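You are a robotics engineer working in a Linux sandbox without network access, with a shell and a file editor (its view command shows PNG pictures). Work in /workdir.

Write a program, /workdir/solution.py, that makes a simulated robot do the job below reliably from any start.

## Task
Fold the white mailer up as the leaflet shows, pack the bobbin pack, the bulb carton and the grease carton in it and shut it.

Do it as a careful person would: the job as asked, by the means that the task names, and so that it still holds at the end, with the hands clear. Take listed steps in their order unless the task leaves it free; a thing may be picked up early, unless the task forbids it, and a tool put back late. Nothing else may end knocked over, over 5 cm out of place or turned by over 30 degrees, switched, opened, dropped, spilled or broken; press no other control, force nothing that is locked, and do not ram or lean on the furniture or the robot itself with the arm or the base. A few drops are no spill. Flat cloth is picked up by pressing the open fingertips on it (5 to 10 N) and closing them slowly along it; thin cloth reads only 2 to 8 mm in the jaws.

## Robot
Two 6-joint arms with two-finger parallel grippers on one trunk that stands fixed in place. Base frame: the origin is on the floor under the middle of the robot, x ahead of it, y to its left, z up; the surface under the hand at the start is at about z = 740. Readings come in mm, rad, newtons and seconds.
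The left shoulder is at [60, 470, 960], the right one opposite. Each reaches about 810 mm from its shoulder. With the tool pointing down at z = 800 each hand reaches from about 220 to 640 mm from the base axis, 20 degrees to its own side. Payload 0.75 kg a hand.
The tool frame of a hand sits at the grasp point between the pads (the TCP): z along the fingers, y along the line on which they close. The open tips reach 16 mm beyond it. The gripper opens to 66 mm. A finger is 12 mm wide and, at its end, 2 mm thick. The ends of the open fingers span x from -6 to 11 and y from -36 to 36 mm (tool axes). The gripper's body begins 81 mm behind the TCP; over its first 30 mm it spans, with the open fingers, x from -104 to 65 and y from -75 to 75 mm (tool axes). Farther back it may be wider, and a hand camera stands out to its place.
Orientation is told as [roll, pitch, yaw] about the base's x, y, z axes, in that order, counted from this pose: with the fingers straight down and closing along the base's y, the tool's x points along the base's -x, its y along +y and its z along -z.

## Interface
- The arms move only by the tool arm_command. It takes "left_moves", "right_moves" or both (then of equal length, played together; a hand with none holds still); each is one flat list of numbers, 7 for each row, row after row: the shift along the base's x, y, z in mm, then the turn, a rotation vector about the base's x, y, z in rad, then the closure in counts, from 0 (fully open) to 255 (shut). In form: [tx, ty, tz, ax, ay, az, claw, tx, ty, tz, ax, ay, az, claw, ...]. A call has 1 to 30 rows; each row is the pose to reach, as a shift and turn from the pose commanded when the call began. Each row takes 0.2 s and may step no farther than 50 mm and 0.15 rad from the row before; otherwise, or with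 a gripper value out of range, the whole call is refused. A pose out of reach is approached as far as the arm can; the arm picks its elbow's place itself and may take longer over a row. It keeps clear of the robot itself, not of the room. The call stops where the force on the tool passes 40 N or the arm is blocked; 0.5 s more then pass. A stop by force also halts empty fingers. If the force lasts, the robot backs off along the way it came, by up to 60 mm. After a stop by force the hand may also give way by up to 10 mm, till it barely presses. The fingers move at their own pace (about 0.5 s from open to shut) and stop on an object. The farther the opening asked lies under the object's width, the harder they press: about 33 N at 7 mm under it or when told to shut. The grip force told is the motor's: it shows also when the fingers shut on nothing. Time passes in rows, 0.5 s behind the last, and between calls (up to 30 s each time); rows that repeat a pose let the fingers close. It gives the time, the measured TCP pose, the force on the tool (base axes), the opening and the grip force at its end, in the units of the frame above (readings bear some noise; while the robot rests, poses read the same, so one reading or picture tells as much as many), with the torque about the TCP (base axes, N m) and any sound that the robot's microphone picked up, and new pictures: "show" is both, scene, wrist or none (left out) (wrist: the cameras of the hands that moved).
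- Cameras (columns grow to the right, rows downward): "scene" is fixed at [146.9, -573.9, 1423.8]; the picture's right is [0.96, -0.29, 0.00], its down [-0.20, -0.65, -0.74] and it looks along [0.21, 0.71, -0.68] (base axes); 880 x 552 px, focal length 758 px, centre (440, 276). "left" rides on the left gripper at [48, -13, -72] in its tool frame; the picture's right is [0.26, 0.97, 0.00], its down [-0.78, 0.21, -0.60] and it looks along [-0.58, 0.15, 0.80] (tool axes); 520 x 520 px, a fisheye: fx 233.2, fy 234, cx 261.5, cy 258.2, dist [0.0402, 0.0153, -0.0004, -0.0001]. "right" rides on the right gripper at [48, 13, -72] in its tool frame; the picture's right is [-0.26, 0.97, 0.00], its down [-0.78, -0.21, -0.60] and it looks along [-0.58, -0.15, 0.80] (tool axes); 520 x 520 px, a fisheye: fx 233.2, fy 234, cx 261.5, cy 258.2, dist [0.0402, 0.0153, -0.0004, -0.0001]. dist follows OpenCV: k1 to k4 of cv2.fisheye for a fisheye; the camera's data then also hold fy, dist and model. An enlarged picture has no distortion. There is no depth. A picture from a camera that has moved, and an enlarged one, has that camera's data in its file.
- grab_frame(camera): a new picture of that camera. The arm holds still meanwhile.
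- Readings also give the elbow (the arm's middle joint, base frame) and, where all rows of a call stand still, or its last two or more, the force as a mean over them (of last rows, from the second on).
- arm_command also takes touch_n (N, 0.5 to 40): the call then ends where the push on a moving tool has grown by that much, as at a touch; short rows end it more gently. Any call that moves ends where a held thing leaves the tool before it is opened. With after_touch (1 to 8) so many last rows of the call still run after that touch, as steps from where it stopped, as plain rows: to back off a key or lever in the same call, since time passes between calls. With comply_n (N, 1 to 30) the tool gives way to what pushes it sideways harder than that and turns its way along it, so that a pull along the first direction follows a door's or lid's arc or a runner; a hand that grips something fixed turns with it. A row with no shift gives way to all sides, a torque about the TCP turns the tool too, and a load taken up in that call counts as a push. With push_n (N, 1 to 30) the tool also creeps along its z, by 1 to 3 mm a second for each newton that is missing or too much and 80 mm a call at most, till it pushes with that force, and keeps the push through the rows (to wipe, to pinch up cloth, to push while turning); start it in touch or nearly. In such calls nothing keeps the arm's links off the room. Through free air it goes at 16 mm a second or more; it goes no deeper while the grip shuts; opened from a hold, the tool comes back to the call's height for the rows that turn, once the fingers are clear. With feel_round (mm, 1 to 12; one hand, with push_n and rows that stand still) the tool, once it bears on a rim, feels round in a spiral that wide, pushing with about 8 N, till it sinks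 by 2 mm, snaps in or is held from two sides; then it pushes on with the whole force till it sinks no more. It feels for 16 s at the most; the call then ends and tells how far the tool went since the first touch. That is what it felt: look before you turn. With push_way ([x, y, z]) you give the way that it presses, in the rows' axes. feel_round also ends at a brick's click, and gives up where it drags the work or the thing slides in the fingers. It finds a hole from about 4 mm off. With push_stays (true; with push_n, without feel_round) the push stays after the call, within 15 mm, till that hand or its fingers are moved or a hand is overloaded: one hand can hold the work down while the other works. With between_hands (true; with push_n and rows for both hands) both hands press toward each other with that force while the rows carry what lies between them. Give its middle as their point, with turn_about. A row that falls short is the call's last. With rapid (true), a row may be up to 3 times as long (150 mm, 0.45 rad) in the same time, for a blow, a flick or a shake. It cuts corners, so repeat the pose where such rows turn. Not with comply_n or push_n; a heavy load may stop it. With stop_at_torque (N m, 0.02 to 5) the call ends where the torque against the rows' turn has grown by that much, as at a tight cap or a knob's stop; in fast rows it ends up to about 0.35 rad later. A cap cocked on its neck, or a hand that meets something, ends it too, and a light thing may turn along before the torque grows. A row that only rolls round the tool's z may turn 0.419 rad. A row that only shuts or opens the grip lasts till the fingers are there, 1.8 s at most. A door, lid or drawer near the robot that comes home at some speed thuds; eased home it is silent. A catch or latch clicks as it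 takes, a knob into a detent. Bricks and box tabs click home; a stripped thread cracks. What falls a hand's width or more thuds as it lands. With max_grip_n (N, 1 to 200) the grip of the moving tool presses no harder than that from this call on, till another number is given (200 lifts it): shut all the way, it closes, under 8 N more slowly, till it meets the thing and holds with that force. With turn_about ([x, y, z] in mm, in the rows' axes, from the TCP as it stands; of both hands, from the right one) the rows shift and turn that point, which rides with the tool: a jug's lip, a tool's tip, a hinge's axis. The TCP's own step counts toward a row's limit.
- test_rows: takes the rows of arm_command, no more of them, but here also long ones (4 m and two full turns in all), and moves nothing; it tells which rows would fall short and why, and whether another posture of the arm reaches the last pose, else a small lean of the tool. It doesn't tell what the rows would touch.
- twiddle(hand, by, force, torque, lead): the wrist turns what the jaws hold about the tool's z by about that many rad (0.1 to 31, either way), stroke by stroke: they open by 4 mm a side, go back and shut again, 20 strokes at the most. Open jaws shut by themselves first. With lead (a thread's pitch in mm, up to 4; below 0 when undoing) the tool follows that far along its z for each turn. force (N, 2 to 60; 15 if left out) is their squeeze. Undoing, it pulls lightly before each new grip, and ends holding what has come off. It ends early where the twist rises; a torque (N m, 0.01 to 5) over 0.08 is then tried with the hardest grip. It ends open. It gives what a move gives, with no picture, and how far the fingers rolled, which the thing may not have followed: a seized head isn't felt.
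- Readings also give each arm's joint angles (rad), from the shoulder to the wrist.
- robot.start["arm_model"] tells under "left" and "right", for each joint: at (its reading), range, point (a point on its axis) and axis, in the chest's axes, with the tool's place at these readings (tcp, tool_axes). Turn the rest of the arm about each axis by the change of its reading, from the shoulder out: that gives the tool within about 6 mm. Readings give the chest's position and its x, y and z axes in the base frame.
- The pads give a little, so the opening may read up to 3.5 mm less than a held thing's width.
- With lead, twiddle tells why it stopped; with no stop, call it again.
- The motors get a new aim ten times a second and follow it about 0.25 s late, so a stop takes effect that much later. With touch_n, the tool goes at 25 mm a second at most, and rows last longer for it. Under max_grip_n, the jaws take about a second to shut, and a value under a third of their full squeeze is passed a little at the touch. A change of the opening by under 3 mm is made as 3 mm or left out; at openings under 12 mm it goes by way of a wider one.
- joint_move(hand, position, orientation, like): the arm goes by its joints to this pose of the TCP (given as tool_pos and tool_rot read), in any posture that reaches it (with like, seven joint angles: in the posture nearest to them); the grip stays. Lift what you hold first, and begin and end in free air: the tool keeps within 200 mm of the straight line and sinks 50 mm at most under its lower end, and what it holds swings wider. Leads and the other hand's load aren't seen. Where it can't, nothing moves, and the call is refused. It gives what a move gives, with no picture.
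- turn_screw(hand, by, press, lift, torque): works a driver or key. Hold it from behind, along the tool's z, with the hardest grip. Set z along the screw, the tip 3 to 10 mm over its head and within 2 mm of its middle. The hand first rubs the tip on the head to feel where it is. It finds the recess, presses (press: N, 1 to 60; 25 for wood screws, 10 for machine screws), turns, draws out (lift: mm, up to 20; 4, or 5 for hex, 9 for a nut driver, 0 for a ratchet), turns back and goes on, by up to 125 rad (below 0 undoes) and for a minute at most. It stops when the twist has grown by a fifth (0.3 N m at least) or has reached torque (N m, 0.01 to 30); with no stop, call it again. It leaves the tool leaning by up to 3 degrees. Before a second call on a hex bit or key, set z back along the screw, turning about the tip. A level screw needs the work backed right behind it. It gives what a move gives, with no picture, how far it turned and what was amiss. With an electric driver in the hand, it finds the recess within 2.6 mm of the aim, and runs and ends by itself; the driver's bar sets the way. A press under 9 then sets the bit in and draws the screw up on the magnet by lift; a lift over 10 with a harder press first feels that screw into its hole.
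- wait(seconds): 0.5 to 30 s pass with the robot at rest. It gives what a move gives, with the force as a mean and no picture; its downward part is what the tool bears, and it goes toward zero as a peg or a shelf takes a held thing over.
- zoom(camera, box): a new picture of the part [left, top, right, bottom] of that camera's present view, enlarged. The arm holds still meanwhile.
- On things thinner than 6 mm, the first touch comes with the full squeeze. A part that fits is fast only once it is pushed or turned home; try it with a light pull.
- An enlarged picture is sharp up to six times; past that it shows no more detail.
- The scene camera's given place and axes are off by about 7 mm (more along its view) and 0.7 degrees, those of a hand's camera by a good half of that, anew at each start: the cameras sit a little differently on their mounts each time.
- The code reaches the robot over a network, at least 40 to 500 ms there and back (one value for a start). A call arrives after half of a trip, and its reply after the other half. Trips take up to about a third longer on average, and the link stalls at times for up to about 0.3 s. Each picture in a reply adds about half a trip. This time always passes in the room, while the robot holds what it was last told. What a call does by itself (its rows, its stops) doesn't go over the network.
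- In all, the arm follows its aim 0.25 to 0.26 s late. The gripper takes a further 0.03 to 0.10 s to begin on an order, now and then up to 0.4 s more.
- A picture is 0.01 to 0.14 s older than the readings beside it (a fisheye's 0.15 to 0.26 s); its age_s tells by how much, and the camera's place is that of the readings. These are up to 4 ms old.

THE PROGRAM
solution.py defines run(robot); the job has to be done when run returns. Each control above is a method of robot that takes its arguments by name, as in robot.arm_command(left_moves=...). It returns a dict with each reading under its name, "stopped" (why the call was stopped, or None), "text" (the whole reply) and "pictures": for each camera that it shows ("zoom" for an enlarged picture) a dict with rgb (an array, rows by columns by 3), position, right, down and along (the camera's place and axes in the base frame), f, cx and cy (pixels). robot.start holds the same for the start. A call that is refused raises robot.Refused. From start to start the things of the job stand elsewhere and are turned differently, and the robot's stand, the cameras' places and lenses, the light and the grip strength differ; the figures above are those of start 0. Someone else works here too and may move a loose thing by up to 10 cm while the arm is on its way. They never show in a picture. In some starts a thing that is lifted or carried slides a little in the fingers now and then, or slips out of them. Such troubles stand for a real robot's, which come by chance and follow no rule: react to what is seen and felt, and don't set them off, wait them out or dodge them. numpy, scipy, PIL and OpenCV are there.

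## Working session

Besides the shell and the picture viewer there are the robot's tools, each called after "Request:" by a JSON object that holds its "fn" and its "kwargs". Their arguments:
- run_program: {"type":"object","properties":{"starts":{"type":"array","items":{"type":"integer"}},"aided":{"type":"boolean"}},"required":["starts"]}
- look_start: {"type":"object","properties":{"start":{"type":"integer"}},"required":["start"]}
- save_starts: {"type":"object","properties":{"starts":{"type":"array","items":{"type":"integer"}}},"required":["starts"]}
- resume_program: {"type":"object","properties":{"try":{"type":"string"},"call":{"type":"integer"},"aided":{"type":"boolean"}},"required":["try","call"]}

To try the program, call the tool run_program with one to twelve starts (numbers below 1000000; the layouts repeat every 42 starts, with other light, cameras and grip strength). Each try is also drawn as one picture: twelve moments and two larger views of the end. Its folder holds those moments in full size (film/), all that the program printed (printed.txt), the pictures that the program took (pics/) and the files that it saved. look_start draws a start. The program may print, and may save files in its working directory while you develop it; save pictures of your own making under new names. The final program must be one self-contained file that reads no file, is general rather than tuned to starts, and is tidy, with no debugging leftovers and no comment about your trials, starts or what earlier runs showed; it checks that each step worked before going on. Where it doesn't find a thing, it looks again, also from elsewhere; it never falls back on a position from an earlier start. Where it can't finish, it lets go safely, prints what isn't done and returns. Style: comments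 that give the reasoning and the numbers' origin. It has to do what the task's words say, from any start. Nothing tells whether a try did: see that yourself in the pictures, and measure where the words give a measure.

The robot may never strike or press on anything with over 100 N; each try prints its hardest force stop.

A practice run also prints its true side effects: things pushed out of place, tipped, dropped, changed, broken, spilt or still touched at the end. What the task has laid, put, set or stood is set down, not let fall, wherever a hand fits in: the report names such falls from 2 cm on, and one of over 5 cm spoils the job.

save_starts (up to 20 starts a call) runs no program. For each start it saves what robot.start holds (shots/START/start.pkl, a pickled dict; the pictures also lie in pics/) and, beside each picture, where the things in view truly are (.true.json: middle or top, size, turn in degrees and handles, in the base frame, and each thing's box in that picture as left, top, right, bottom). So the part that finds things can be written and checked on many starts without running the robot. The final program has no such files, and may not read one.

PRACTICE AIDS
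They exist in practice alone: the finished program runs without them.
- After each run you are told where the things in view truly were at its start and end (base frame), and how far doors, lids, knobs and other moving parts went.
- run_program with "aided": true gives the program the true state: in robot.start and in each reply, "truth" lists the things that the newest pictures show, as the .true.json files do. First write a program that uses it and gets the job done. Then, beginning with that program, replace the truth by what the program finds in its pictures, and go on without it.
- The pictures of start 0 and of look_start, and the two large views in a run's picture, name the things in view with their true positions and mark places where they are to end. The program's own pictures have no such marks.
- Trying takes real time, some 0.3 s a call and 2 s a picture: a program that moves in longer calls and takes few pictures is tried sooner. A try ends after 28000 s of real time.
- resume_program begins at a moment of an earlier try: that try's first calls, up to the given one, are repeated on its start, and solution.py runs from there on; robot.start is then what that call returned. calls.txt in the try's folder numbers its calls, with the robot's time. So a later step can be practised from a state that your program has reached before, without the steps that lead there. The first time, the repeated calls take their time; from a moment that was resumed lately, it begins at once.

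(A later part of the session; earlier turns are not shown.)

```bash
cd /workdir && cat src/p7_job.py
```

```text
# ---------------------------------------------------------------- the job

EARS_SITE = vec(383, 107, -90)
WALL_SITES = {RIGHT: vec(371, 109, -90), LEFT: vec(385, 60, -85)}
PACKING_SITES = [vec(362, 58, -56), vec(345, 75, -45), vec(385, 45, -70), vec(360, 20, -90), vec(380, 120, -90)]
ASIDE_SITES = [vec(385, 200, -90), vec(345, 10, -90), vec(345, 280, -90)]
LID_SITE = vec(380, 15, -86)
HANDOVER_SITE = vec(375, 105, -90)

STEADY = leaning(5, 31, 185)
FRONT_STROKE = [(35, -101, 10, -90, 9, 0, 30), (35, -87, 8, -90, 9, 0, 30), (35, -76, 21, -90, 9, 0, 30),
                (35, -64, 32, -90, 9, 0, 30), (35, -52, 39, -101, 10, 0, 30), (35, -40, 44, -110, 12, 0, 30),
                (35, -27, 44, -116, 13, 0, 30), (35, -17, 40, -121, 15, 0, 30), (35, -9, 34, -125, 17, 0, 30),
                (35, -3, 24, -125, 17, 0, 30)]
EAR_STROKES = {
    ("back ear", LEFT): [(114, 86, 10, 0, 40, -24, 0), (116, 73, 10, 0, 40, -24, 0), (117, 49, 14, -15, 40, -39, 0),
                         (103, 29, 18, -15, 40, -39, 0), (83, 21, 20, -15, 50, -63, 0), (68, 23, 20, -15, 50, -63, 0),
                         (54, 31, 19, -25, 50, -73, 0)],
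    ("front ear", LEFT): [(114, -82, 11, -20, 40, -129, 0), (114, -68, 11, -20, 40, -129, 0),
                          (112, -43, 13, -20, 40, -129, 0), (101, -28, 15, -20, 40, -129, 0),
                          (85, -21, 17, -15, 40, -124, 0), (70, -22, 17, -15, 40, -124, 0),
                          (55, -30, 17, -15, 40, -124, 0)],
    ("back ear", RIGHT): [(119, 84, 11, 13, 38, -20, 0), (121, 67, 12, 13, 38, -20, 0), (120, 46, 14, 6, 38, -16, 0),
                          (106, 26, 19, -1, 40, -12, 0), (86, 19, 21, -7, 44, -16, 0), (66, 22, 21, -11, 50, -24, 0),
                          (52, 30, 19, -14, 54, -30, 0)],
    ("front ear", RIGHT): [(106, -62, 13, -60, 8, 30, 46), (106, -46, 13, -60, 8, 30, 30), (100, -30, 16, -45, 8, 45, 30),
                           (85, -19, 18, -30, 9, 60, 30), (68, -18, 19, -15, 10, 75, 30), (54, -23, 19, 0, 12, 88, 30),
                           (39, -31, 19, 20, 16, 92, 30)],
}
WALL_STROKE = [(208, -15, 32, 6, 46, 0, 0), (175, -15, 38, 6, 46, 0, 0), (152, -15, 52, 7, 42, 10, 0),
               (135, -18, 64, 6, 33, 35, 0), (135, -29, 62, 0, 22, 70, 58), (110, -20, 62, -11, 15, 90, 58),
               (94, -20, 53, -23, 15, 90, 58), (66, -20, 48, -40, 15, 90, 45), (67, -20, 39, -51, 14, 90, 42),
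               (69, -20, 25, -70, 12, 90, 35), (72, -20, 12, -90, 11, 90, 30)]
SLOTS = {"bobbin pack": (2, 0), "bulb carton": (42, -10), "grease carton": (-42, 11)}
OPEN_BOX = {name: 90 for name in HINGES if name not in ("lid", "flap", ("wing", LEFT), ("wing", RIGHT))}
LOCKED = {"outer": 90, "top": 87, "inner": 93, "front ear": 90, "back ear": 90}
WING_RISE, WING_SPAN = 38, 43.4
LID_HINGE, LID_LENGTH = vec(0, 54, 54.5), 104.5
FIRM, SLIM = (-22, 22, 45), (46, 32, 68)


BACK_LIFT = [(36, -69, 70, 52, 37, 242), (55, -69, 67, 55, 30, 246), (75, -69, 60, 54, 24, 249),
             (90, -69, 54, 49, 23, 250), (130, -69, 38, 38, 33, 251)]
BACK_PRESS = [(45, -65, 45, 52, 42, 238), (62, -65, 50, 47, 33, 240), (75, -50, 54, 38, 25, 255), (85, 0, 55, 30, 20, 260),
              (95, 25, 54, 30, 24, 255), (110, 25, 53, 24, 40, 250), (125, 20, 52, 20, 50, 250), (160, 5, 46, 18, 72, 265)]


def wing_finger(radius, angle, up=0, spread=66, gap=0):
    """The outer of two fingers `spread` apart on a circle round the flat lid's left wing crease."""
    rot = leaning(180, 9, -90)
    return vec(-72.3 - radius * cos(angle), 165, radius * sin(angle) + up) - across(rot, -X) * spread / 2, rot, gap


def back_push(table, angle, force=0):
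    """Shut fingertips behind the back wall; the hand slants so that lid, wings and table stay clear of it."""
    angles, *columns = zip(*table)
    x, radius, slant, rise, roll = (np.interp(angle, angles, column) for column in columns)
    tip = vec(x, 54, CARD / 2) + radius * spoke(angle) + 4 * spoke(angle - 90)
    return tip, pointing(sin(slant) * X - cos(slant) * spoke(rise), X) @ about(Z, roll), 0, force * spoke(angle + 100)


def crest(side, grip, gap=0, lid=0, flap=0, push=0):
    """The pinch on the tuck flap, from one side, with lid and flap folded so far."""
    x, radius, lean = grip
    crease, folded = LID_HINGE + LID_LENGTH * spoke(90 + lid), about(X, lid + flap)
    return crease + folded @ (side * x, 0, radius), folded @ pointing(-vec(side * sin(lean), 0, cos(lean)), Z), gap, -push * Z


def slot_goal(box, carton, up):
    """The held carton so far above its place in the box; at the side walls the hand tilts away from them."""
    x, tilt = SLOTS[carton.name]
    height = CARD + carton.size[2] - BITE + abs(sin(tilt)) * carton.size[0] / 2 + 1
    return box.goal(vec(x + 0.008 * tilt * up, 4, height + up), about(Y, tilt) @ leaning(-90, PACKING_LEAN, 90), 0)


def wing_hold(side, wing, back, gap=0):
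    """The pinch on a wing of the raised lid, with wing and back wall folded so far."""
    out, tipped = vec(side * cos(wing), -sin(wing), 0), about(X, back - 90)
    tip = vec(side * 72.3, 0, 112) + 16 * out
    return 54 * Y + tipped @ tip, tipped @ pointing(-out * cos(WING_RISE) - Z * sin(WING_RISE), Z), gap


def wing_push(side, angle, force=0):
    """One finger behind an upright lid's wing; the gap narrows so that the other finger misses the lid."""
    azimuth = np.interp(angle, (0, 120), (28, 0))
    rot = pointing(-vec(side * cos(azimuth) * cos(25), sin(azimuth) * cos(25), sin(25)), Z)
    normal = vec(side * sin(angle), cos(angle), 0)
    tip = vec(side * 72.3, 54, 107) + np.interp(angle, (0, 70), (30, 33)) * vec(side * cos(angle), -sin(angle), 0) + 1.5 * normal
    gap = min(46, 55.5 - tip[1] + np.interp(angle, (100, 135), (12, 0))) if angle > 60 else 46
    return tip + gap / 2 * across(rot, Y), rot, gap, -force * np.interp(angle, (-10, 10, 110, 140), (0, 1, 1, 0)) * normal


def straddle(lid, flap, force=0):
    """One finger on the lid and one on the flap, astride their crease."""
    crease = LID_HINGE - 12 * X + LID_LENGTH * spoke(90 + lid)
    on_lid = crease - 18 * spoke(90 + lid) + 1.5 * spoke(lid)
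    on_flap = crease + 27 * spoke(90 + lid + flap) + 1.5 * spoke(lid + flap)
    rot = pointing(np.cross(unit(on_lid - on_flap), X) - np.tan(np.radians(10)) * X, X)
    return (on_lid + on_flap) / 2, rot, np.linalg.norm(on_lid - on_flap), force * spoke(lid + flap + 180)


def backstop(y, force=0):
    return vec(-12, y, 42), leaning(146, 61, 235), 0, -force * Y


def lid_press(lid, gap=46, lean=-12, force=0):
    """The back finger on the lid, 20 mm from the flap's crease."""
    rot = pointing(-vec(0.18, -np.tan(np.radians(lean)), 1), X)
    tip = LID_HINGE - 10 * X + (LID_LENGTH - 20) * spoke(90 + lid) + 1.5 * spoke(lid)
    return tip - gap / 2 * across(rot, Y), rot, gap, -force * Z


class Job(Hands):
    """The leaflet's steps."""

    def __init__(self, robot):
        super().__init__(robot)
        self.locked, self.laid_out = [], False

    def insist(self, step, *args, loose=(), tries=4):
        """Do a step. Where it goes wrong, get clear, see how things stand (`loose` names the creases in doubt), and redo it."""
        self.sure = {name: angle for name, angle in self.sure.items() if name not in loose}
        for attempt in range(tries):
            try:
                if attempt:
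                    self.get_clear()
                if attempt and self.sittings:
                    self.review(dict.fromkeys(loose, 15))
                if attempt and self.laid_out and len(self.locked) < 2:
                    self.clear_ground()
                return step(*args)
            except Unfinished as trouble:
                if attempt == tries - 1:
                    raise
                print(f"Trying again: {trouble}.")

    def lay_out(self):
        """Choose where each fold is made, clear the cartons from there and bring the blank to the first place."""
        self.back_site = vec(max(315, self.table.front + 45), 120, -86)
        self.front_site = vec(max(398, self.table.front + 120), 118, -93)
        self.wing_site = vec(self.back_site[0], 115, -88)
        while self.table.before_leaflet(self.box.at(self.wing_site).outline()).min() < 16:
            self.wing_site[0] -= 2
        self.box = self.box.at(self.box.site - (0, 0, 360 * np.round((self.box.site[2] + 90) / 360)))
        self.clear_ground()
        self.centre_blank()
        self.box = Mailer(*self.box.site)
        self.sittings.append((self.box, []))
        self.portray()
        self.find_cartons(CARTONS)
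        self.clear_ground()
        self.laid_out = True

    def clear_ground(self):
        def handy(carton):
            return self.packer(carton, Mailer(*PACKING_SITES[0], OPEN_BOX))[0] > 2

        for _ in range(10):
            free = self.free_ground()
            crowding = [name for room, name in sorted((free(c.cloud()).min(), n) for n, c in self.cartons.items()) if room < -6]
            plans = chain((self.plan_shift(name, free, handy, self.box) for name in crowding),
                          (self.plan_haul(name, self.box) for name in crowding))
            plan = next(filter(None, plans), None)
            if not plan:
                return
            plan()

    def centre_blank(self):
        self.withdraw("right")
        self.drag("left", [((x, 0), leaning(0, 0, camera)) for x in (-110, 110, -168, 168) for camera in (0, 180, 25, -25, 155, 205)],
                  self.wing_site)

    def free_ground(self):
        """A function: how far points lie from the ground that the blank and the hands will sweep."""
        sites = [*self.route(self.wing_site), *np.linspace(self.wing_site, self.front_site, 5)]
        swept = cKDTree(np.vstack([self.box.at(site).cloud()[::2] for site in sites]))
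        near, far = self.wing_site[0], self.front_site[0]

        def free(points):
            beyond = np.maximum(near - points[..., 0], points[..., 0] - far)
            edge = 110 - np.interp(beyond, (65, 85, 115, 135), (212, 165, 165, 132))
            beside = np.maximum(edge - points[..., 1], points[..., 0] - far - 215)
            return np.minimum(swept.query(points, distance_upper_bound=100)[0] - 14, beside)
        return free

    def steady(self, force, spot=(126, 0), favour=None):
        return self.hold("right", spot, STEADY, force, favour)

    def slide(self, site):
        self.drag("right", [((124, 0), STEADY)], site)

    def nip_wing(self):
        """Raise the left wing by the friction of a fingertip that bears on its cut edge."""
        arm = self.arms["left"]

        def height():
            return (self.at("left") + across(self.axes("left"), -X) * arm.width / 2)[2]

        outside = WING_SPAN + 6
        self.go("left", wing_finger(outside, 0, 14, 66, 66))
        self.settle("left", wing_finger(outside, 0, 9, 66, 66))
        heights = []
        for up in range(0, -19, -3):          # down till the table stops the finger
            self.go("left", wing_finger(outside, 0, up, 66, 66), pace=3, touching=True)
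            heights.append(height())
            if len(heights) > 2 and heights[-3] - heights[-1] < 1.2:
                break
        for _ in range(2):
            self.go("left", *[wing_finger(outside, 0, up)] * 2, touching=True, max_grip_n=4.5)
        radius = WING_SPAN + 2
        self.go("left", wing_finger(radius, 0, up), pace=1.2, touching=True)
        while height() < heights[-1] + 4 and up < 16:
            up, radius = up + 1.5, max(radius - 0.8, WING_SPAN - 5)
            self.go("left", wing_finger(radius, 0, up), touching=True)
        angles = np.linspace(np.degrees(up / WING_SPAN) + 5, 50, 8)
        self.go("left", *[wing_finger(WING_SPAN - 5, angle) for angle in angles], pace=3, touching=True)
        self.go("left", *[wing_finger(WING_SPAN - 5, 50, 0, 66, 66)] * 2, wing_finger(WING_SPAN + 8, 25, 0, 50, 50),
                wing_finger(WING_SPAN + 8, 5, 0, 40, 40), max_grip_n=200)
        self.expect({("wing", LEFT): 28})
        self.see(*HANDS, loose={("wing", LEFT): 20})

    def take_wing(self):
        """Pin the lid, get a finger under its left wing, stand the wing up and pinch it."""
        self.fly("left", wing_finger(WING_SPAN + 6, 0, 60, 66, 66))
        self.see("left")
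        (spot, held, _), = self.choose("right", [[posed((50, 120, 12, a, 32, a + 180, 66))] for a in (0, -12, -25)], enough=8)
        self.hold("right", spot[:2], held, 22)
        self.see(*HANDS)
        for _ in range(3):
            if self.box.folds["wing", LEFT] < 12:
                self.nip_wing()
        self.require(("wing", LEFT), 12)
        self.go("left", wing_finger(WING_SPAN + 8, 5, 0, 40, 40))
        self.go("left", *[wing_finger(42, angle, -down, 40, 40) for angle, down in
                          ((25, 13), (35, 13), (45, 13), (60, 14), (75, 17), (90, 22))], pace=6, touching=True)
        self.go("left", *[self.wing_pinch(0, gap) for gap in (20, 0, 0)], pace=6, touching=True)
        self.expect({("wing", LEFT): 90})

    @staticmethod
    def wing_pinch(back, gap=0):
        rise = np.interp(back, (0, 45, 80, 100), (90, 125, 135, 138))
        tip = vec(-72.3, 54, CARD / 2) + 114 * spoke(back) + 16.5 * spoke(back + 90)
        return tip, pointing(-spoke(rise), spoke(rise + 90)), gap

    def start_back_wall(self):
        """Swing lid and back wall up by the wing, far enough for fingers to get behind the wall."""
        if self.box.folds["back"] > 28:
            return
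        self.centre_blank()
        self.take_wing()
        self.unhold("right", 14)
        goal, = self.choose("right", [[posed((45, y, 14, a, 32, 180, 0))] for y, a in ((-15, -20), (-10, -10), (-5, 0))])
        self.fly("right", goal)
        pressed = raised(goal, -11)
        self.go("right", pressed, (*pressed, -22 * Z), pace=4, touching=True)
        self.go("left", *[self.wing_pinch(angle) for angle in np.linspace(0, 96, 16)], pace=12, touching=True, max_grip_n=18)
        self.robot.wait(seconds=15)
        opened = self.wing_pinch(96, 40)
        self.go("left", opened, opened, backed(opened, 40), max_grip_n=200)
        self.expect({"back": 41, ("wing", LEFT): 52})
        self.unhold("right", 20)
        self.fly("left", posed((190, 20, 150, 0, 20, -90, 66), LEFT))
        self.see(*HANDS, loose={"back": 15, "lid": 8, ("wing", LEFT): 15})
        self.require("back", 28)

    def nip_front_wall(self):
        """One finger pins the bottom, the other bears on the wall's cut edge; the hand then rolls over the first."""
        middle, force = vec(24, -78, 0), 22
        self.fly("left", (middle + 60 * Z, leaning(0, 0, 0), 66))
        self.see(*HANDS)
        rot = self.hold("left", middle[:2], about(-X, -2.6) @ leaning(0, 0, 0), force, favour=Y)
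        outer = across(rot, -Y)
        pin = middle + 1.5 * Z - 33 * outer

        def rolled(angle, gap, push):
            return pin + about(-X, angle) @ outer * 30.5, about(-X, angle) @ rot, gap, -push * Z

        self.go("left", *[rolled(0, 0, force)] * 4, touching=True, max_grip_n=8)
< truncated lines 281-354 >
...side = name[1]
        hand, stroke = hand_of(side), [posed(row, side) for row in EAR_STROKES[name]]
        self.fly(hand, backed(stroke[0], 60))
        self.see(*HANDS)
        self.go(hand, backed(stroke[0], 60), stroke[0])
        self.go(hand, *stroke[1:], pace=6, touching=True)
        self.robot.wait(seconds=8)
        self.go(hand, *stroke[-2:2:-1], backed(stroke[3], 60), pace=10)
        self.expect({name: 80})
        self.see(*HANDS, loose={name: 15})
        self.require(name, 62)

    def ears(self, side):
        if side == LEFT:
            self.withdraw("left")
            self.slide(EARS_SITE)
            self.steady(26)
        else:
            self.slide(EARS_SITE)
            self.hold("left", (-125, 0), leaning(175, 28, -5), 25)
        for name in (("back ear", side), ("front ear", side)):
            if self.box.folds[name] < 62:
                self.ear(name)
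        self.unhold(hand_of(-side))

    def square_lid(self, side):
        """Set the wing flat and the back wall upright: a leaning wall tilts its ear up into the side wall's way."""
        hand = hand_of(side)
        wing, back = min(self.box.folds["wing", side], 26), self.box.folds["back"] + self.box.folds["lid"] / 2
        self.bear(self.handle(push=12))
        opened = wing_hold(side, wing, back, 56)
        self.fly(hand, backed(opened, 60))
        self.go(hand, opened, *[wing_hold(side, wing, back)] * 3, pace=12, touching=True, max_grip_n=200)
        if wing > 3:
            self.go(hand, *[wing_hold(side, angle, 90) for angle in np.linspace(wing, -16, 5)], pace=10, touching=True)
            self.robot.wait(seconds=4)
        opened = wing_hold(side, 0, 93, 40)
        self.go(hand, *[wing_hold(side, 0, 93)] * 3, pace=6, touching=True)
        self.go(hand, opened, opened, backed(opened, 60), pace=12)
        self.expect({"back": 89, ("wing", side): 0})
        self.see(hand, loose={("wing", side): 10, "back": 5})
        self.bear(self.handle())

    def roll_wall(self, side):
        hand, other = hand_of(side), hand_of(-side)
        stroke = [posed(row, side) for row in WALL_STROKE]
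        self.carry(WALL_SITES[side], 8)
        self.fly(hand, posed((235, -15, 90, *WALL_STROKE[0][3:]), side))
        self.see(hand)
        self.bear(self.handle(up=12, roll=12))
        self.go(hand, posed((225, -15, 60, *WALL_STROKE[0][3:]), side), stroke[0])
        self.go(hand, stroke[1], pace=5, touching=True)
        self.rig.move(**{hand: [self.box.goal(*stroke[2])] * 2,
                         other: [self.box.goal(*self.handle(up=2)), self.box.goal(*self.handle(push=12))]},
                      pace=5, touching=True)
        self.go(hand, *stroke[3:6], pace=6, touching=True)
        self.go(hand, *stroke[6:], pace=6, touching=True)
        self.expect({("outer", side): 90, ("top", side): 88, ("inner", side): 92})

    def lock_wall(self, side):
        hand, arm, clicks = hand_of(side), self.arms[hand_of(side)], self.rig.clicks
        for height in (12, 16, 19, 22, 25):
            pinch = posed((80, -20, height, -90, 11, 90, 0), side)
            self.go(hand, *[pinch] * 4, touching=True, max_grip_n=15)
            if arm.width < 11:
                break
        tip, rot = self.at(hand), pinch[1]
        for force, grip in ((5, 15), (15, 15), (25, 15), (31, 15), (18, 8)):
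            if self.rig.clicks == clicks and self.at(hand)[2] > tip[2] - 2.5:
                self.go(hand, *[(tip, rot, 0, -force * Z)] * 4, touching=True, max_grip_n=grip)
        self.go(hand, (tip, rot, 0), touching=True)
        self.go(hand, (tip, rot, 30), (tip, rot, 30), backed((tip, rot, 30), 60), pace=10, max_grip_n=200)
        top = posed((78, -18, 57, 0, 0, 50, 0), side)
        self.go(hand, raised(top, 25), raised(top, 9))
        self.settle(hand, raised(top, 9), within=1.5)
        self.go(hand, (*top, -25 * Z), touching=True)
        self.go(hand, top, raised(top, 35))
        if self.rig.clicks == clicks:
            self.expect({("outer", side): 50, ("top", side): 37, ("inner", side): 68})
            raise Unfinished("the side wall's tabs have not clicked")
        self.locked.append(side)
        self.sure.update({(part, side): angle for part, angle in LOCKED.items()})
        if len(self.locked) == 2:
            self.sure.update({"front": 89.5, "back": 90, "lid": 0, "flap": 0, ("wing", LEFT): 0, ("wing", RIGHT): 0})

    def side_wall(self, side):
        if side in self.locked:
            return
        self.withdraw(hand_of(side))
        self.grab(-side)
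        self.square_lid(side)
        self.roll_wall(side)
        self.lock_wall(side)
        if side == LEFT:
            self.withdraw("left")
            self.carry(PACKING_SITES[0])
        self.let_go()

    def move_box(self, site):
        """Carry the box by its front wall; where neither hand can go the whole way, each takes a part."""
        rooms = {side: self.gauge(hand_of(side), ["mailer", "partner"]) for side in (RIGHT, LEFT)}

        def ease(side, end):
            goals = [self.box.at(at).goal(*posed(HANDLE, side)) for at in np.linspace(self.box.site, end, 4)]
            return min(10, self.ease(hand_of(side), goals, rooms[side]))

        for end in [site] if max(ease(side, site) for side in rooms) > 3 else [HANDOVER_SITE, site]:
            if np.abs((self.box.site - end) / (8, 10, 3)).max() > 1:
                side = max(rooms, key=lambda side: ease(side, end))
                self.withdraw(hand_of(-side))
                self.grab(side)
                self.carry(end, 3)
                self.let_go()

    def packer(self, carton, box):
        """The room, hand and grasp with which a carton is best taken to its slot in a box."""
        options = []
        for hand in HANDS[::-1]:
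            room = self.gauge(hand, [carton.name, "partner"], mailer=box)
            reach = self.ease(hand, [slot_goal(box, carton, up) for up in (0, 80)], lambda q, gap: 99)
            options += [(min(3, reach, self.grasp_ease(hand, carton, grasp, room)), hand, grasp)
                        for grasp in ((PACKING_LEAN, 1, 1), (PACKING_LEAN, -1, 1))]
        return max(options, key=lambda option: option[0])

    def make_way(self, name):
        """Move the box, or else the carton, so that a hand can take the one to the other."""
        others = cKDTree(np.vstack([carton.cloud() for carton in self.cartons.values()]))

        def passable(site):
            way = np.vstack([self.low_outline(self.box.at(between)) for between in np.linspace(self.box.site, site, 6)[1:]])
            return self.table.margin(self.low_outline(self.box.at(site))).min() > 0 and others.query(way)[0].min() > 8

        for site in filter(passable, PACKING_SITES):
            if self.packer(self.cartons[name], self.box.at(site))[0] > 1:
                return self.move_box(site)
        packing = self.box.at(PACKING_SITES[0])
        for site in [self.box.site, *filter(passable, ASIDE_SITES)]:
            box = self.box.at(site)
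            near = cKDTree(np.vstack([packing.cloud(), box.cloud()])[:, :2])
            reach = np.linalg.norm(vec(*self.cartons[name][1:3]) - HANDY_SPOT)

            def free(points):
                nearer = max(reach, 150) - np.linalg.norm(points[..., :2] - HANDY_SPOT, axis=-1)
                return np.minimum(near.query(points[..., :2])[0] - 45, nearer)

            plan = (self.plan_shift(name, free, lambda there: self.packer(there, packing)[0] > 2, box)
                    or self.plan_haul(name, box))
            if plan:
                self.move_box(site)
                return plan()
        raise Unfinished(f"the {name} lies where no hand can take it")

    def pack(self, name):
        for _ in range(10):
            ease, hand, grasp = self.packer(self.cartons[name], self.box)
            corners = self.box.local(self.cartons[name].world(CUBE))
            astray = SLOTS[name][1] == 0 and np.abs(corners[:, 0]).max() > 37 and ease > -1
            if (np.abs(corners.mean(0)[:2]) < (70, 46)).all() and not astray:
                del self.cartons[name]
                return
            if ease < -1:
                self.make_way(name)
                continue
            self.give_way(hand)
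            self.travel(hand, slot_goal(self.box, self.cartons[name], 80)._replace(gap=66))
            self.see(hand)
            if self.pick(hand, name, grasp):
                self.put(*(slot_goal(self.box, self.cartons[name], up) for up in (70, 0)))
                self.find_cartons([name], [self.rig.look(hand)])
        raise Unfinished(f"the {name} is not packed")

    def take_flap(self, side, grip):
        """Pinch the tuck flap as it stands, set it and the lid upright, and press the box down by it."""
        hand, folds = hand_of(side), self.box.folds
        self.fly(hand, backed(crest(side, grip, 48, folds["lid"], folds["flap"]), 60))
        self.see(*HANDS)
        lid, flap = self.box.folds["lid"], self.box.folds["flap"]
        opened = crest(side, grip, 48, lid, flap)
        self.go(hand, backed(opened, 45), opened, pace=10, max_grip_n=200)
        self.settle(hand, opened)
        self.go(hand, *[crest(side, grip, 0, lid, flap)] * 4, crest(side, grip, push=6), pace=8, touching=True)
        if not 1 < self.arms[hand].width < 6:
            raise Unfinished("the tuck flap is not between the fingers")
        self.expect({"lid": 0, "flap": 0})

    def leave_flap(self, side, grip, lid=0, flap=0):
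        hand, opened = hand_of(side), crest(side, grip, 30, lid, flap)
        self.go(hand, crest(side, grip, 0, lid, flap), touching=True)
        self.go(hand, opened, opened, backed(opened, 100), pace=12)

    def fold_wing(self, side):
        self.move_box(LID_SITE)
        hand, start, aside = hand_of(side), wing_push(side, -35), vec(side, 0, 0.3)
        self.fly(hand, (start[0] + 80 * aside, *start[1:3]))
        self.take_flap(-side, FIRM)
        self.go(hand, (start[0] + 50 * aside, *start[1:3]), start)
        self.see(hand)
        self.sweep({hand: [wing_push(side, angle, 4) for angle in np.linspace(-20, 146, 18)]})
        self.robot.wait(seconds=15)
        end = wing_push(side, 72)
        self.go(hand, *[wing_push(side, angle) for angle in np.linspace(146, 72, 7)], (end[0] + 100 * aside, *end[1:3]), pace=10)
        self.expect({("wing", side): 87})
        self.see(hand, loose={("wing", side): 12})
        self.leave_flap(-side, FIRM)
        self.require(("wing", side), 76)

    def prefold(self):
        if self.box.folds["lid"] < 12:
            self.move_box(LID_SITE)
        self.fly("left", (vec(-190, 90, 110), backstop(0)[1], 0))
        self.take_flap(RIGHT, SLIM)
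        self.go("right", *[crest(RIGHT, SLIM, 0, 10 * t, 102 * t, 5) for t in np.linspace(0, 1, 11)], pace=6, touching=True)
        self.robot.wait(seconds=15)
        self.sweep({"right": [crest(RIGHT, SLIM, 0, 10 + 38 * t, 102 - 44 * t, 3) for t in np.linspace(0, 1, 9)]})
        self.robot.wait(seconds=10)
        self.go("right", *[crest(RIGHT, SLIM, 0, 48 - 20 * t, 58) for t in np.linspace(0, 1, 5)], pace=6, touching=True)
        self.leave_flap(RIGHT, SLIM, 28, 58)
        self.expect({"lid": 28, "flap": 58})
        self.see(*HANDS, loose={"lid": 10, "flap": 12})
        self.require("lid", 15)
        self.require("flap", 48)

    def tuck(self):
        lid, flap = self.box.folds["lid"], self.box.folds["flap"]
        self.fly("left", (vec(-98, 87, 63), *backstop(0)[1:3]))
        self.go("left", backstop(67))
        self.settle("left", backstop(67))
        self.go("left", backstop(54), pace=3, touching=True)
        self.see(*HANDS)
        behind = self.at("left")[1]
        first = straddle(58, flap + 3)

        def lowering(angle):
            return first[0] + LID_LENGTH * (spoke(90 + angle) - spoke(148)), *first[1:3]

        self.fly("right", (lowering(lid)[0] + (20, 0, 36), *first[1:3]))
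        self.see("right")
        self.go("right", raised(lowering(lid), 12))
        self.sweep({"right": [lowering(angle) for angle in np.linspace(lid, 58, 6)]})
        marks = [(58, flap + 3), (57, 75), (57, 95), (57, 112), (58, 113), (65, 111), (73, 105)]
        path = [(*at, np.interp(at[1], (50, 110), (0, 5))) for a, b in zip(marks, marks[1:]) for at in np.linspace(a, b, 4)[1:]]
        self.sweep({"right": [straddle(*at) for at in path], "left": [backstop(behind, at[2]) for at in path]}, pace=5)
        self.rig.move(left=self.box.goal(*backstop(behind)), right=self.box.goal(*lid_press(73, 36, 25)), pace=4, touching=True)
        self.go("left", backstop(behind + 5), (vec(-68, 75, 54), *backstop(0)[1:3]))
        self.go("right", lid_press(74, 46, 5), lid_press(75), pace=4, touching=True)

    def shut(self):
        if self.box.folds["lid"] < 64:       # lower than that, only a flap that is inside holds it down
            if self.box.folds["flap"] < 48:
                self.prefold()
            self.tuck()
        else:
            self.fly("right", raised(lid_press(self.box.folds["lid"]), 30))
            self.see("right")
        for angle, force in ((80, 2), (85, 2), (90, 2), (91, 5), (91, 10), (91, 15)):
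            self.go("right", lid_press(angle, force=force), pace=4, touching=True)
            short = self.at("right")[2] - lid_press(90)[0][2]
            if self.at("right")[2] - lid_press(angle)[0][2] > 12:
                break
        else:
            self.robot.wait(seconds=20)
        lid = 90 - np.degrees(max(short, 0) / (LID_LENGTH - 20))
        self.go("right", lid_press(lid), raised(lid_press(lid), 50), pace=6)
        self.expect({"lid": lid, "flap": 180 - lid})
        self.see(*HANDS, loose={"lid": 8})
        self.require("lid", 86)
        if lid < 86:
            raise Unfinished("the lid does not go down")

    def steps(self):
        """What is to be done, in order: its name, the method with its arguments, and the creases that it bends."""
        yield "finding the things", (self.survey,), []
        yield "laying the blank out", (self.lay_out,), []
        yield "starting the back wall", (self.start_back_wall,), [("wing", LEFT), "back"]
        yield "the front wall", (self.front_wall,), ["front"]
        yield "lifting the back wall", (self.lift_back_wall,), ["back"]
        yield "the back wall", (self.press_back_wall,), ["back"]
        for side in (LEFT, RIGHT):
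            yield f"the {hand_of(side)} ears", (self.ears, side), [("back ear", side), ("front ear", side)]
        for side in (RIGHT, LEFT):
            yield f"the {hand_of(side)} side wall", (self.side_wall, side), [(part, side) for part in ("outer", "top", "inner")]
        for name in SLOTS:
            yield f"packing the {name}", (self.pack, name), []
        for side in (RIGHT, LEFT):
            yield f"the lid's {hand_of(side)} wing", (self.fold_wing, side), [("wing", side)]
        yield "creasing the tuck flap", (self.prefold,), ["lid", "flap"]
        yield "shutting the lid", (self.shut,), ["lid", "flap"]
```

```bash
cd /workdir && sed -n 268,356p src/p7_job.py
```

```text
    def nip_front_wall(self):
        """One finger pins the bottom, the other bears on the wall's cut edge; the hand then rolls over the first."""
        middle, force = vec(24, -78, 0), 22
        self.fly("left", (middle + 60 * Z, leaning(0, 0, 0), 66))
        self.see(*HANDS)
        rot = self.hold("left", middle[:2], about(-X, -2.6) @ leaning(0, 0, 0), force, favour=Y)
        outer = across(rot, -Y)
        pin = middle + 1.5 * Z - 33 * outer

        def rolled(angle, gap, push):
            return pin + about(-X, angle) @ outer * 30.5, about(-X, angle) @ rot, gap, -push * Z

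        self.go("left", *[rolled(0, 0, force)] * 4, touching=True, max_grip_n=8)
        self.go("left", *[rolled(angle, 0, force) for angle in np.linspace(4, 42, 11)], pace=3, touching=True)
        eased = min(66, self.arms["left"].width + 4)
        self.go("left", *[rolled(42, eased, force)] * 3, rolled(42, eased, 0), touching=True)
        tip, leant, _, _ = rolled(42, 66, 0)
        self.go("left", (tip + (0, -6, 8), leant, 66), (middle + (0, -12, 45), rot, 66), pace=12, max_grip_n=200)
        self.expect({"front": 22})
        self.see(*HANDS, loose={"front": 15})

    def front_wall(self):
        self.slide(self.front_site)
        self.fly("right", (vec(190, 0, 70), STEADY, 66))
        for _ in range(4):
            if self.box.folds["front"] < 12:
                self.nip_front_wall()
        self.require("front", 12)
        self.steady(28, favour=-Y)
        self.see(*HANDS)
        stroke = [posed(row) for row in FRONT_STROKE]
        first = np.searchsorted((40, 40, 62), self.box.folds["front"])        # the first pose outside the wall
        if first:
            self.fly("left", raised(stroke[first], 55))
        else:
            self.fly("left", raised(stroke[0], 27))
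        self.go("left", stroke[first])
        self.go("left", *stroke[first + 1:], pace=6, touching=True)
        self.robot.wait(seconds=15)
        self.go("left", *[raised(goal, 3) for goal in stroke[:3:-1]], raised(stroke[2], 55), pace=10)
        self.expect({"front": 85, ("front ear", LEFT): -8, ("front ear", RIGHT): -8})
        self.see(*HANDS, loose={"front": 15})
        self.unhold("right", 20)
        self.require("front", 72)

    def lift_back_wall(self):
        if self.box.folds["back"] > 54:
            return
        self.withdraw("left")
        self.slide(self.back_site)
        self.steady(30, (122, 0))
        start = back_push(BACK_LIFT, 33)
        self.fly("left", (start[0] + (-90, 18, 32), *start[1:3]))
        self.see(*HANDS)
        self.go("left", start)
        for a, b in ((40, 70), (75, 95), (100, 115), (120, 135)):
            self.go("left", *[back_push(BACK_LIFT, angle) for angle in np.linspace(a, b, 4)], pace=8, touching=True)
        self.robot.wait(seconds=10)
        end = back_push(BACK_LIFT, 55)
        self.go("left", *[back_push(BACK_LIFT, angle) for angle in np.linspace(120, 55, 6)], (end[0] + (-90, 18, 32), *end[1:3]), pace=15)
        self.expect({"back": 70})
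        self.see(*HANDS, loose={"back": 15})
        self.unhold("right", 14)
        self.require("back", 54)

    def press_back_wall(self):
        self.slide(self.back_site)
        self.steady(30, (150, 0))
        start = back_push(BACK_LIFT, 55)
        self.fly("left", (start[0] + (-90, 18, 32), *start[1:3]))
        self.see(*HANDS)
        first = min(self.box.folds["back"] - 4, 85)
        self.go("left", back_push(BACK_PRESS, min(first, 62)))
        self.go("left", *[back_push(BACK_PRESS, angle, np.interp(angle, (110, 150), (0, 13))) for angle in np.linspace(66, 150, 15)],
                pace=8, touching=True)
        self.robot.wait(seconds=20)
        self.go("left", *[back_push(BACK_PRESS, angle) for angle in np.linspace(140, 80, 10)], pace=15)
        end = back_push(BACK_PRESS, 78)
        self.go("left", (end[0] + (-60, 12, 21), *end[1:3]))
        self.expect({"back": 88, ("wing", LEFT): 42, ("back ear", LEFT): -10, ("back ear", RIGHT): -10})
        self.fly("left", raised(posed(EAR_STROKES["back ear", LEFT][0], LEFT), 70))
        self.see(*HANDS, loose={"back": 12, "front": 8, ("back ear", LEFT): 10, ("back ear", RIGHT): 10})
        self.unhold("right", 20)
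        self.require("back", 76)

    def ear(self, name):
        side = name[1]
        hand, stroke = hand_of(side), [posed(row, side) for row in EAR_STROKES[name]]
        self.fly(hand, backed(stroke[0], 60))
```

```bash
cd /workdir && cat src/p6_hands.py
```

```text
# ---------------------------------------------------------------- handling the mailer and the cartons

def posed(row, side=RIGHT):
    """A goal from (x, y, z, azimuth, lean, camera, gap), which are given for the mailer's right side."""
    x, y, z, azimuth, lean, camera, gap = row
    if side == LEFT:
        x, azimuth, camera = -x, 180 - azimuth, 180 - camera
    return vec(x, y, z), leaning(azimuth, lean, camera), gap


def backed(goal, distance):
    """The goal drawn back along its fingers."""
    return goal[0] - distance * goal[1][:, 2], goal[1], goal[2]


def raised(goal, height):
    return goal[0] + height * Z, goal[1], goal[2]


def across(rot, toward):
    """The fingers' closing line, signed to point toward a side."""
    return rot[:, 1] * np.sign(rot[:, 1] @ toward)


def spoke(angle):
    """The way a wall on the back crease points when it is folded so far."""
    return vec(0, cos(angle), sin(angle))


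HANDLE = (32, -57, 39, -2, 35, 180, 30)        # the pinch on the front wall
PACKING_LEAN = 17
GRIP = 20
BITE = 10
GRASPS = [(lean, end, camera) for end in (1, -1) for lean, camera in ((PACKING_LEAN, 1), (PACKING_LEAN, -1), (32, -1), (45, -1))]
HANDY_SPOT = vec(400, -130)
SITE_TOLERANCE = vec(7, 10, 5)


class Hands(Cell):
    """Ways to watch, hold and move the mailer and the cartons."""

    def __init__(self, robot):
        super().__init__(robot)
        self.pinch = None        # the side whose hand has the front wall, with its place and axes in the mailer's frame
        self.load = None         # the hand that has a carton, the carton's name and the grasp
        self.sure = {}           # folds that the locked walls fix; fitted anew in each picture they would drift

    def see(self, *hands, loose=(), search=0):
        """Bring the model up to date; `loose` tells by how many degrees creases may be off, `search` the same of the site."""
        views, before = [self.rig.look(hand) for hand in hands], self.box.bent(self.sure)
        fit = locate(views, before, search, search / 2) if search else follow(views, before, loose)
        if not convincing(fit):
            raise Unfinished("the mailer does not look as it should")
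        self.box = fit.mailer.bent(self.sure)
        if self.pinch:
            side, tip, rot = self.pinch
            self.pinch = side, self.box.local(before.world(tip)), self.box.rot.T @ before.rot @ rot
        if np.abs((self.box.site - before.site) * (1, 1, 2)).max() > 25 and not search:
            raise Unfinished("the mailer has moved")

    def review(self, loose):
        """Seek the mailer and the cartons afresh from high up."""
        for across in LOOKOUTS:
            views = self.lookout(across, leans=(12,))
            fit = follow(views, locate(views, self.box, 132, 42, loose=loose).mailer, loose)
            if convincing(fit):
                self.box = fit.mailer.bent(self.sure)
                with suppress(Unfinished):       # a carton may be hidden for now
                    self.find_cartons(list(self.cartons), views)
                return
        raise Unfinished("the mailer is not in sight")

    def get_clear(self):
        """Set down what is held, take the load off and draw both hands back along their fingers."""
        if self.load:
            hand, name, grasp = self.load
            with suppress(Unfinished):
                self.put(*(self.grasp_goal(self.cartons[name], grasp, 0, up) for up in (40, 0.5)))
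        if self.pinch:
            with suppress(Unfinished):
                self.let_go()
        self.load = self.pinch = None
        for hand, arm in self.arms.items():
            here = Goal(*arm.pose(), arm.gap)
            gap = min(66, arm.width + 20) if arm.width > arm.gap + 1.2 else arm.gap
            if here.tip[2] < TABLE + 230:
                room = self.gauge(hand)
                ways = [here._replace(tip=here.tip + way, gap=gap) for way in (-60 * here.rot[:, 2], -30 * here.rot[:, 2], 40 * Z)]
                out = max(ways, key=lambda goal: min(0, self.ease(hand, [goal], room)))
                with suppress(Unfinished):
                    self.rig.move(**{hand: [here] + [here._replace(gap=gap)] * 3})
                    self.rig.move(**{hand: out}, pace=10, max_grip_n=200)

    def require(self, name, angle):
        if self.box.folds[name] < angle:
            raise Unfinished(f"the {title(name)} stands at {self.box.folds[name]:.0f} degrees only")

    def expect(self, folds):
        self.box = self.box.bent(folds)

    def hold(self, hand, spot, rot, force, favour=None):
        """Press the card down with both open fingertips; the torque tells how the two share the load."""
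        spot, arm = vec(*spot, CARD - 1), self.arms[hand]
        self.fly(hand, (spot + 12 * Z, rot, 66))
        self.go(hand, (spot, rot, 66), (spot, rot, 66, -force * Z), pace=4, touching=True, max_grip_n=200)
        axis = unit(np.cross(rot[:, 1], Z))
        sense = 0 if favour is None else np.sign(np.cross(favour, Z) @ axis)
        tilt, step, last = 0, 0.8, 0
        for _ in range(8):
            torque = vec(*self.rig.reply[hand + "_torque"]) @ self.box.rot @ axis
            share = torque / max(arm.force[2], 5) / 0.033
            step /= 2 if share * last < 0 else 1
            if abs(share) < 0.45 or (step < 0.5 and share * sense > 0) or step < 0.15:
                break
            last, tilt = share, tilt + step * np.sign(share)
            self.go(hand, (spot, about(axis, tilt) @ rot, 66, -force * Z), touching=True)
        return about(axis, tilt) @ rot

    def unhold(self, hand, height=30):
        tip, rot = self.arms[hand].pose()
        self.rig.move(**{hand: [Goal(tip + up * Z, rot, self.arms[hand].gap) for up in (8, height)]}, pace=8)

    def route(self, site):
        """Sites on the way to a site, each drawn back as far as it takes to miss the leaflet."""
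        sites = np.linspace(self.box.site, site, 3 + int(np.abs((site - self.box.site) / (25, 25, 8)).max()))
        wanted = min(12, self.table.before_leaflet(self.low_outline(self.box)).min())
        for between in sites[1:-1]:
            while self.table.before_leaflet(self.low_outline(self.box.at(between))).min() < wanted:
                between[0] -= 3
        return sites

    @staticmethod
    def low_outline(mailer):
        points = mailer.outline()
        return points[points[:, 2] < TABLE + 30]

    def drag(self, hand, holds, site, force=20):
        """Slide the mailer under two fingertips, which grip card (0.65) better than card grips the table (0.4).

        `holds` are (spot, axes) to choose from. They lie on narrow panels: a wide one cannot be turned on the spot.
        """
        arm, room = self.arms[hand], self.gauge(hand, ["mailer"])

        def slip(hold):
            """By how much the fingers' way is too short for the turn."""
            stroke = np.linalg.norm(self.box.at(aim).world((*hold[0], 0)) - self.box.world((*hold[0], 0)))
            return max(0, 1.5 * abs(aim[2] - self.box.site[2]) - stroke)

        def worth(hold):
            return min(12, self.ease_along(hand, (vec(*hold[0], 20), hold[1], 66), aim, room)) - 0.2 * slip(hold)

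        for _ in range(5):
            miss = np.abs(self.box.site - site) / SITE_TOLERANCE
            if miss.max() < 1:
                return
            aim = vec(*site[:2], self.box.site[2]) if miss[2] < 1 and miss.max() < 3 else site
            spot, rot = max(holds, key=worth)
            self.fly(hand, (vec(*spot, 55), rot, 66))
            self.see(hand)
            sites = self.route(aim)
            sites[:, 1] += min(25, 2 * slip((spot, rot))) * sin(np.linspace(0, 180, len(sites)))
            rot = self.hold(hand, spot, rot, force)
            goal = (self.at(hand) * (1, 1, 0) + (CARD - 1) * Z, rot, 66, -force * Z)
            path = [self.box.at(between).goal(*goal) for between in sites]
            pulls = [0.4 * force * (b.tip - a.tip) / max(np.linalg.norm(b.tip - a.tip), 5) for a, b in zip(path, path[1:])]
            path = [step._replace(push=step.push + pull) for step, pull in zip(path, pulls[:1] + pulls)]
            self.rig.move(**{hand: path}, pace=8, touching=True)
            last = path[-1]
            for _ in range(4):
                miss = (path[-1].tip - arm.pose()[0]) * (1, 1, 0)
                if np.linalg.norm(miss) < 3:
                    break
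                last = last._replace(tip=last.tip + 0.8 * miss)
                self.rig.move(**{hand: last}, pace=8, touching=True)
            self.box = self.box.at(aim)
            self.go(hand, (self.at(hand) * (1, 1, 0) + (CARD - 1) * Z, *goal[1:]), touching=True)
            self.unhold(hand, 50)
            try:
                self.see(hand, search=48)
            except Unfinished:
                self.review({})
        if (np.abs(self.box.site - site) / SITE_TOLERANCE).max() > 2:
            raise Unfinished("the mailer does not slide to where the hands can work on it")

    def ease_along(self, hand, goal, site, room):
        """The room for a hand that rides on the mailer to a site; none if its wrist would have to unwind."""
        goals = [self.box.at(between).goal(*goal) for between in self.route(site)]
        least = self.ease(hand, goals, room)
        if least > -np.inf and np.abs(np.diff([self.arms[hand].angles(*g[:2]) for g in goals], axis=0)).max() > 1:
            return -np.inf
        return least

    def grab(self, side):
        """Pinch the front wall."""
        hand, opened = hand_of(side), posed(HANDLE, side)
        self.fly(hand, backed(opened, 45))
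        self.see(hand)
        self.go(hand, backed(opened, 45), opened, pace=10, max_grip_n=200)
        self.settle(hand, opened)
        self.pinch = side, *opened[:2]
        self.bear(*[self.handle()] * 3)

    def handle(self, gap=0, push=0, roll=0, up=0):
        """A goal for the pinching hand; `roll` tips the mailer about the bottom edge on that hand's side."""
        side, tip, rot = self.pinch
        edge, tipped = vec(side * 83, 0, 0), about(Y, side * roll)
        return edge + tipped @ (tip - edge) + up * Z, tipped @ rot, gap, -push * Z

    def bear(self, *goals, pace=8):
        """Move the pinching hand, and make sure that it still has the wall."""
        hand = hand_of(self.pinch[0])
        self.go(hand, *goals, pace=pace, touching=True)
        if not 1 < self.arms[hand].width < 6:
            raise Unfinished("the front wall is not between the fingers")

    def carry(self, site, up=4):
        """Move the pinched mailer to a site, just off the table."""
        self.bear(self.handle(up=up))
        self.box = self.box.at(site)
        self.bear(self.handle(up=up), self.handle(), pace=10)

    def let_go(self):
        hand, shut, opened = hand_of(self.pinch[0]), self.handle(), self.handle(30)
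        self.pinch = None
        self.go(hand, shut, pace=8, touching=True)
        self.go(hand, opened, opened, backed(opened, 45), pace=12)

    # A grasp is (lean, end, camera): the hand leans along the carton toward one end, its camera up (1) or down (-1).

    @staticmethod
    def grasp_goal(carton, grasp, gap=0, up=0):
        lean, end, camera = grasp
        way = carton.yaw + 90 * end
        height = carton.floor + carton.size[2] - BITE + up
        return Goal(vec(carton.x, carton.y, height), leaning(way, lean, way + 90 + 90 * camera), gap)

    def grasp_ease(self, hand, carton, grasp, room):
        return self.ease(hand, [self.grasp_goal(carton, grasp, carton.size[0] + 14, up) for up in (0, 25, 70)], room)

    def sight(self, hand, name):
        """Check a carton's place from close by. False if it has moved; its new place is then known."""
        carton = self.cartons[name]
        found = fit_carton([self.rig.look(hand)], name, carton.floor)
        if not found or found[1] < 0.45:
            self.find_cartons([name])
            return False
        twist = (found[0].yaw - carton.yaw + 90) % 180 - 90
        self.cartons[name] = found[0]._replace(yaw=carton.yaw + twist)
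        return (np.hypot(found[0].x - carton.x, found[0].y - carton.y) < 15 and abs(twist) < 15
                and all(found[0].size == carton.size))

    def pick(self, hand, name, grasp):
        """Take a carton up. False if it has moved or did not come along."""
        self.travel(hand, self.grasp_goal(self.cartons[name], grasp, 66, 60))
        if not self.sight(hand, name):
            return False
        carton = self.cartons[name]
        room = self.gauge(hand, [name])
        gap = max((min(66, carton.size[0] + extra) for extra in (26, 20, 14, 10)),
                  key=lambda gap: min(4, self.ease(hand, [self.grasp_goal(carton, grasp, gap)], room)))
        above, down = (self.grasp_goal(carton, grasp, gap, up) for up in (BITE + 10, 0))
        self.rig.move(**{hand: above}, max_grip_n=GRIP)
        self.rig.settle(within=1.5, **{hand: above})
        self.rig.move(**{hand: down}, pace=8)
        self.rig.move(**{hand: [down._replace(gap=0)] * 5})
        if self.holds(hand, carton):
            self.rig.move(**{hand: self.grasp_goal(carton, grasp, 0, 12)}, pace=6)
        if self.holds(hand, carton):
            self.load = hand, name, grasp
            return True
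        self.rig.move(**{hand: [self.here(hand)._replace(gap=gap)] * 2 + [self.grasp_goal(carton, grasp, gap, 60)]})
        return False

    def holds(self, hand, carton):
        return abs(self.arms[hand].width - carton.size[0] + 1) < 4

    def put(self, approach, goal):
        """Bring the held carton over the goal and set it down there. False if it was lost on the way."""
        hand, name, grasp = self.load
        carton, arm = self.cartons[name], self.arms[hand]
        held = self.grasp_goal(carton, grasp)
        self.travel(hand, approach, without=[name], load=(carton.cloud() - held.tip) @ held.rot, pace=18)
        way = unit(approach.tip - goal.tip)
        near = goal._replace(tip=goal.tip + 18 * way)
        if self.holds(hand, carton):
            self.rig.move(**{hand: near}, pace=10)
        if self.holds(hand, carton):
            self.rig.settle(within=1.5, **{hand: near})
            self.rig.move(**{hand: goal}, pace=6)
        arrived, self.load = self.holds(hand, carton), None
        gap = carton.size[0] + 6
        self.rig.move(**{hand: [self.here(hand)._replace(gap=gap)] * 3 + [approach._replace(gap=gap)]}, pace=12)
        return arrived

    def places(self, name, free, yaws):
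        """Places (x, y, yaw) for a carton that `free` allows, and the room that they leave round it."""
        places = np.array([(x, y, yaw) for x in range(220, 700, 12) for y in range(-340, 340, 12) for yaw in yaws], float)
        rim = np.array([(x, y, 0) for x in (-0.5, 0.5) for y in (-0.5, 0, 0.5)]) * self.cartons[name].size
        rims = np.einsum("nij,kj->nki", Rotation.from_euler("z", places[:, 2:], degrees=True).as_matrix(), rim)
        rims += (places * (1, 1, 0) + TABLE * Z)[:, None]
        others = cKDTree(np.vstack([vec(0, 0, 0), *(c.cloud() for n, c in self.cartons.items() if n != name)]))
        spare = np.minimum.reduce([self.table.margin(rims) - 8, free(rims), others.query(rims)[0] - 24]).min(1)
        return places[spare > 0], spare[spare > 0]

    def plan_shift(self, name, free, handy, mailer):
        """A call that lifts a carton to a place that `free` allows, if possible to a `handy` one; or None."""
        carton, (places, spare) = self.cartons[name], self.places(name, free, range(0, 360, 15))
        lengthwise = np.column_stack([-sin(places[:, 2]), cos(places[:, 2]), 0 * spare])

        def span(hand, lean, end):
            wrist = places * (1, 1, 0) + (TABLE + 10 + HAND_LENGTH * cos(lean)) * Z + end * HAND_LENGTH * sin(lean) * lengthwise
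            return np.linalg.norm(wrist - self.arms[hand].points[1], axis=1)

        later = np.minimum(span("right", PACKING_LEAN, 1), span("right", PACKING_LEAN, -1))
        options = []
        for hand in HANDS:
            room = self.gauge(hand, [name, "partner"], mailer=mailer)
            for grasp in GRASPS:
                ease = self.grasp_ease(hand, carton, grasp, room)
                if ease > -5:
                    worth = 2 * np.minimum(spare, 15) - 0.3 * (later - 560).clip(0, 100) - 0.02 * later
                    worth += 6 * min(ease, 3) - 0.1 * grasp[0] + 4 * (hand == "right")
                    within = np.flatnonzero(span(hand, *grasp[:2]) < REACH)
                    options += [(worth[k], hand, grasp, room, carton._replace(x=places[k, 0], y=places[k, 1], yaw=places[k, 2]))
                                for k in within[np.argsort(-worth[within])[:120:2]]]
        plan = None
        for _, hand, grasp, room, there in sorted(options, key=lambda option: -option[0]):
            if self.grasp_ease(hand, there, grasp, room) > 2:
                if handy(there):
                    return partial(self.shift, hand, grasp, there)
                plan = plan or partial(self.shift, hand, grasp, there)
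        return plan

    def shift(self, hand, grasp, there):
        self.give_way(hand)
        if self.pick(hand, there.name, grasp):
            if self.put(self.grasp_goal(there, grasp, 0, 40), self.grasp_goal(there, grasp, 0, 0.5)):
                self.cartons[there.name] = there
            else:
                self.find_cartons([there.name])

    def top_goal(self, hand, carton, lean, up=0, push=0):
        """Shut fingertips on a carton's top, with the hand leaning toward its shoulder."""
        tip = vec(carton.x, carton.y, carton.floor + carton.size[2] + up)
        way = np.degrees(np.arctan2(*(self.arms[hand].points[1] - tip)[1::-1]))
        return Goal(tip, leaning(way, lean, way), 0, -push * Z)

    def plan_haul(self, name, mailer):
        """A call that slides a carton, which no hand can lift to a good place, toward the right hand; or None."""
        carton = self.cartons[name]
        others = [other.cloud() for other in self.cartons.values() if other is not carton]
        things = cKDTree(np.vstack([self.low_outline(mailer), *others])[:, :2])
        places, _ = self.places(name, lambda rims: things.query(rims[..., :2])[0] - 16, [carton.yaw])
        start, rim = vec(carton.x, carton.y), carton.cloud()[:, :2]
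        gain = np.linalg.norm(start - HANDY_SPOT) - np.linalg.norm(places[:, :2] - HANDY_SPOT, axis=1)
        rooms = {hand: self.gauge(hand, [name, "partner"], mailer=mailer) for hand in HANDS[::-1]}
        ways = [(hand, lean) for lean in (25, 38, 50) for hand, room in rooms.items()
                if self.ease(hand, [self.top_goal(hand, carton, lean, up) for up in (0, 45)], room) > 0]
        for k in np.argsort(-gain)[:(gain > 30).sum():3] if ways else ():
            steps = np.linspace(start, places[k, :2], 9)[1:]
            if things.query((steps - start)[:, None] + rim)[0].min() < min(8, things.query(rim)[0].min()):
                continue
            for hand, lean in ways:
                goals = [self.top_goal(hand, carton._replace(x=x, y=y), lean) for x, y in steps[::-2]]
                if self.ease(hand, goals, rooms[hand]) > 2:
                    return partial(self.haul, hand, lean, carton._replace(x=places[k, 0], y=places[k, 1]))
        return None

    def haul(self, hand, lean, there):
        self.give_way(hand)
        self.travel(hand, self.top_goal(hand, self.cartons[there.name], lean, 45)._replace(gap=66))
        if not self.sight(hand, there.name):
            return
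        carton = self.cartons[there.name]
        behind = 4 * unit((carton.x - there.x, carton.y - there.y, 0))      # so that the pull does not tip it over
        for stop, heights in ((carton, ((25, 0), (6, 0), (0, 0), (0, 12))), (there, ((0, 12), (0, 0), (45, 0)))):
            goals = [self.top_goal(hand, stop, lean, *height) for height in heights]
            self.rig.move(**{hand: [goal._replace(tip=goal.tip + behind) for goal in goals]}, pace=6, touching=True)
        self.rig.move(**{hand: self.here(hand)._replace(gap=66)})
        self.find_cartons([there.name], [self.rig.look(hand)])
```

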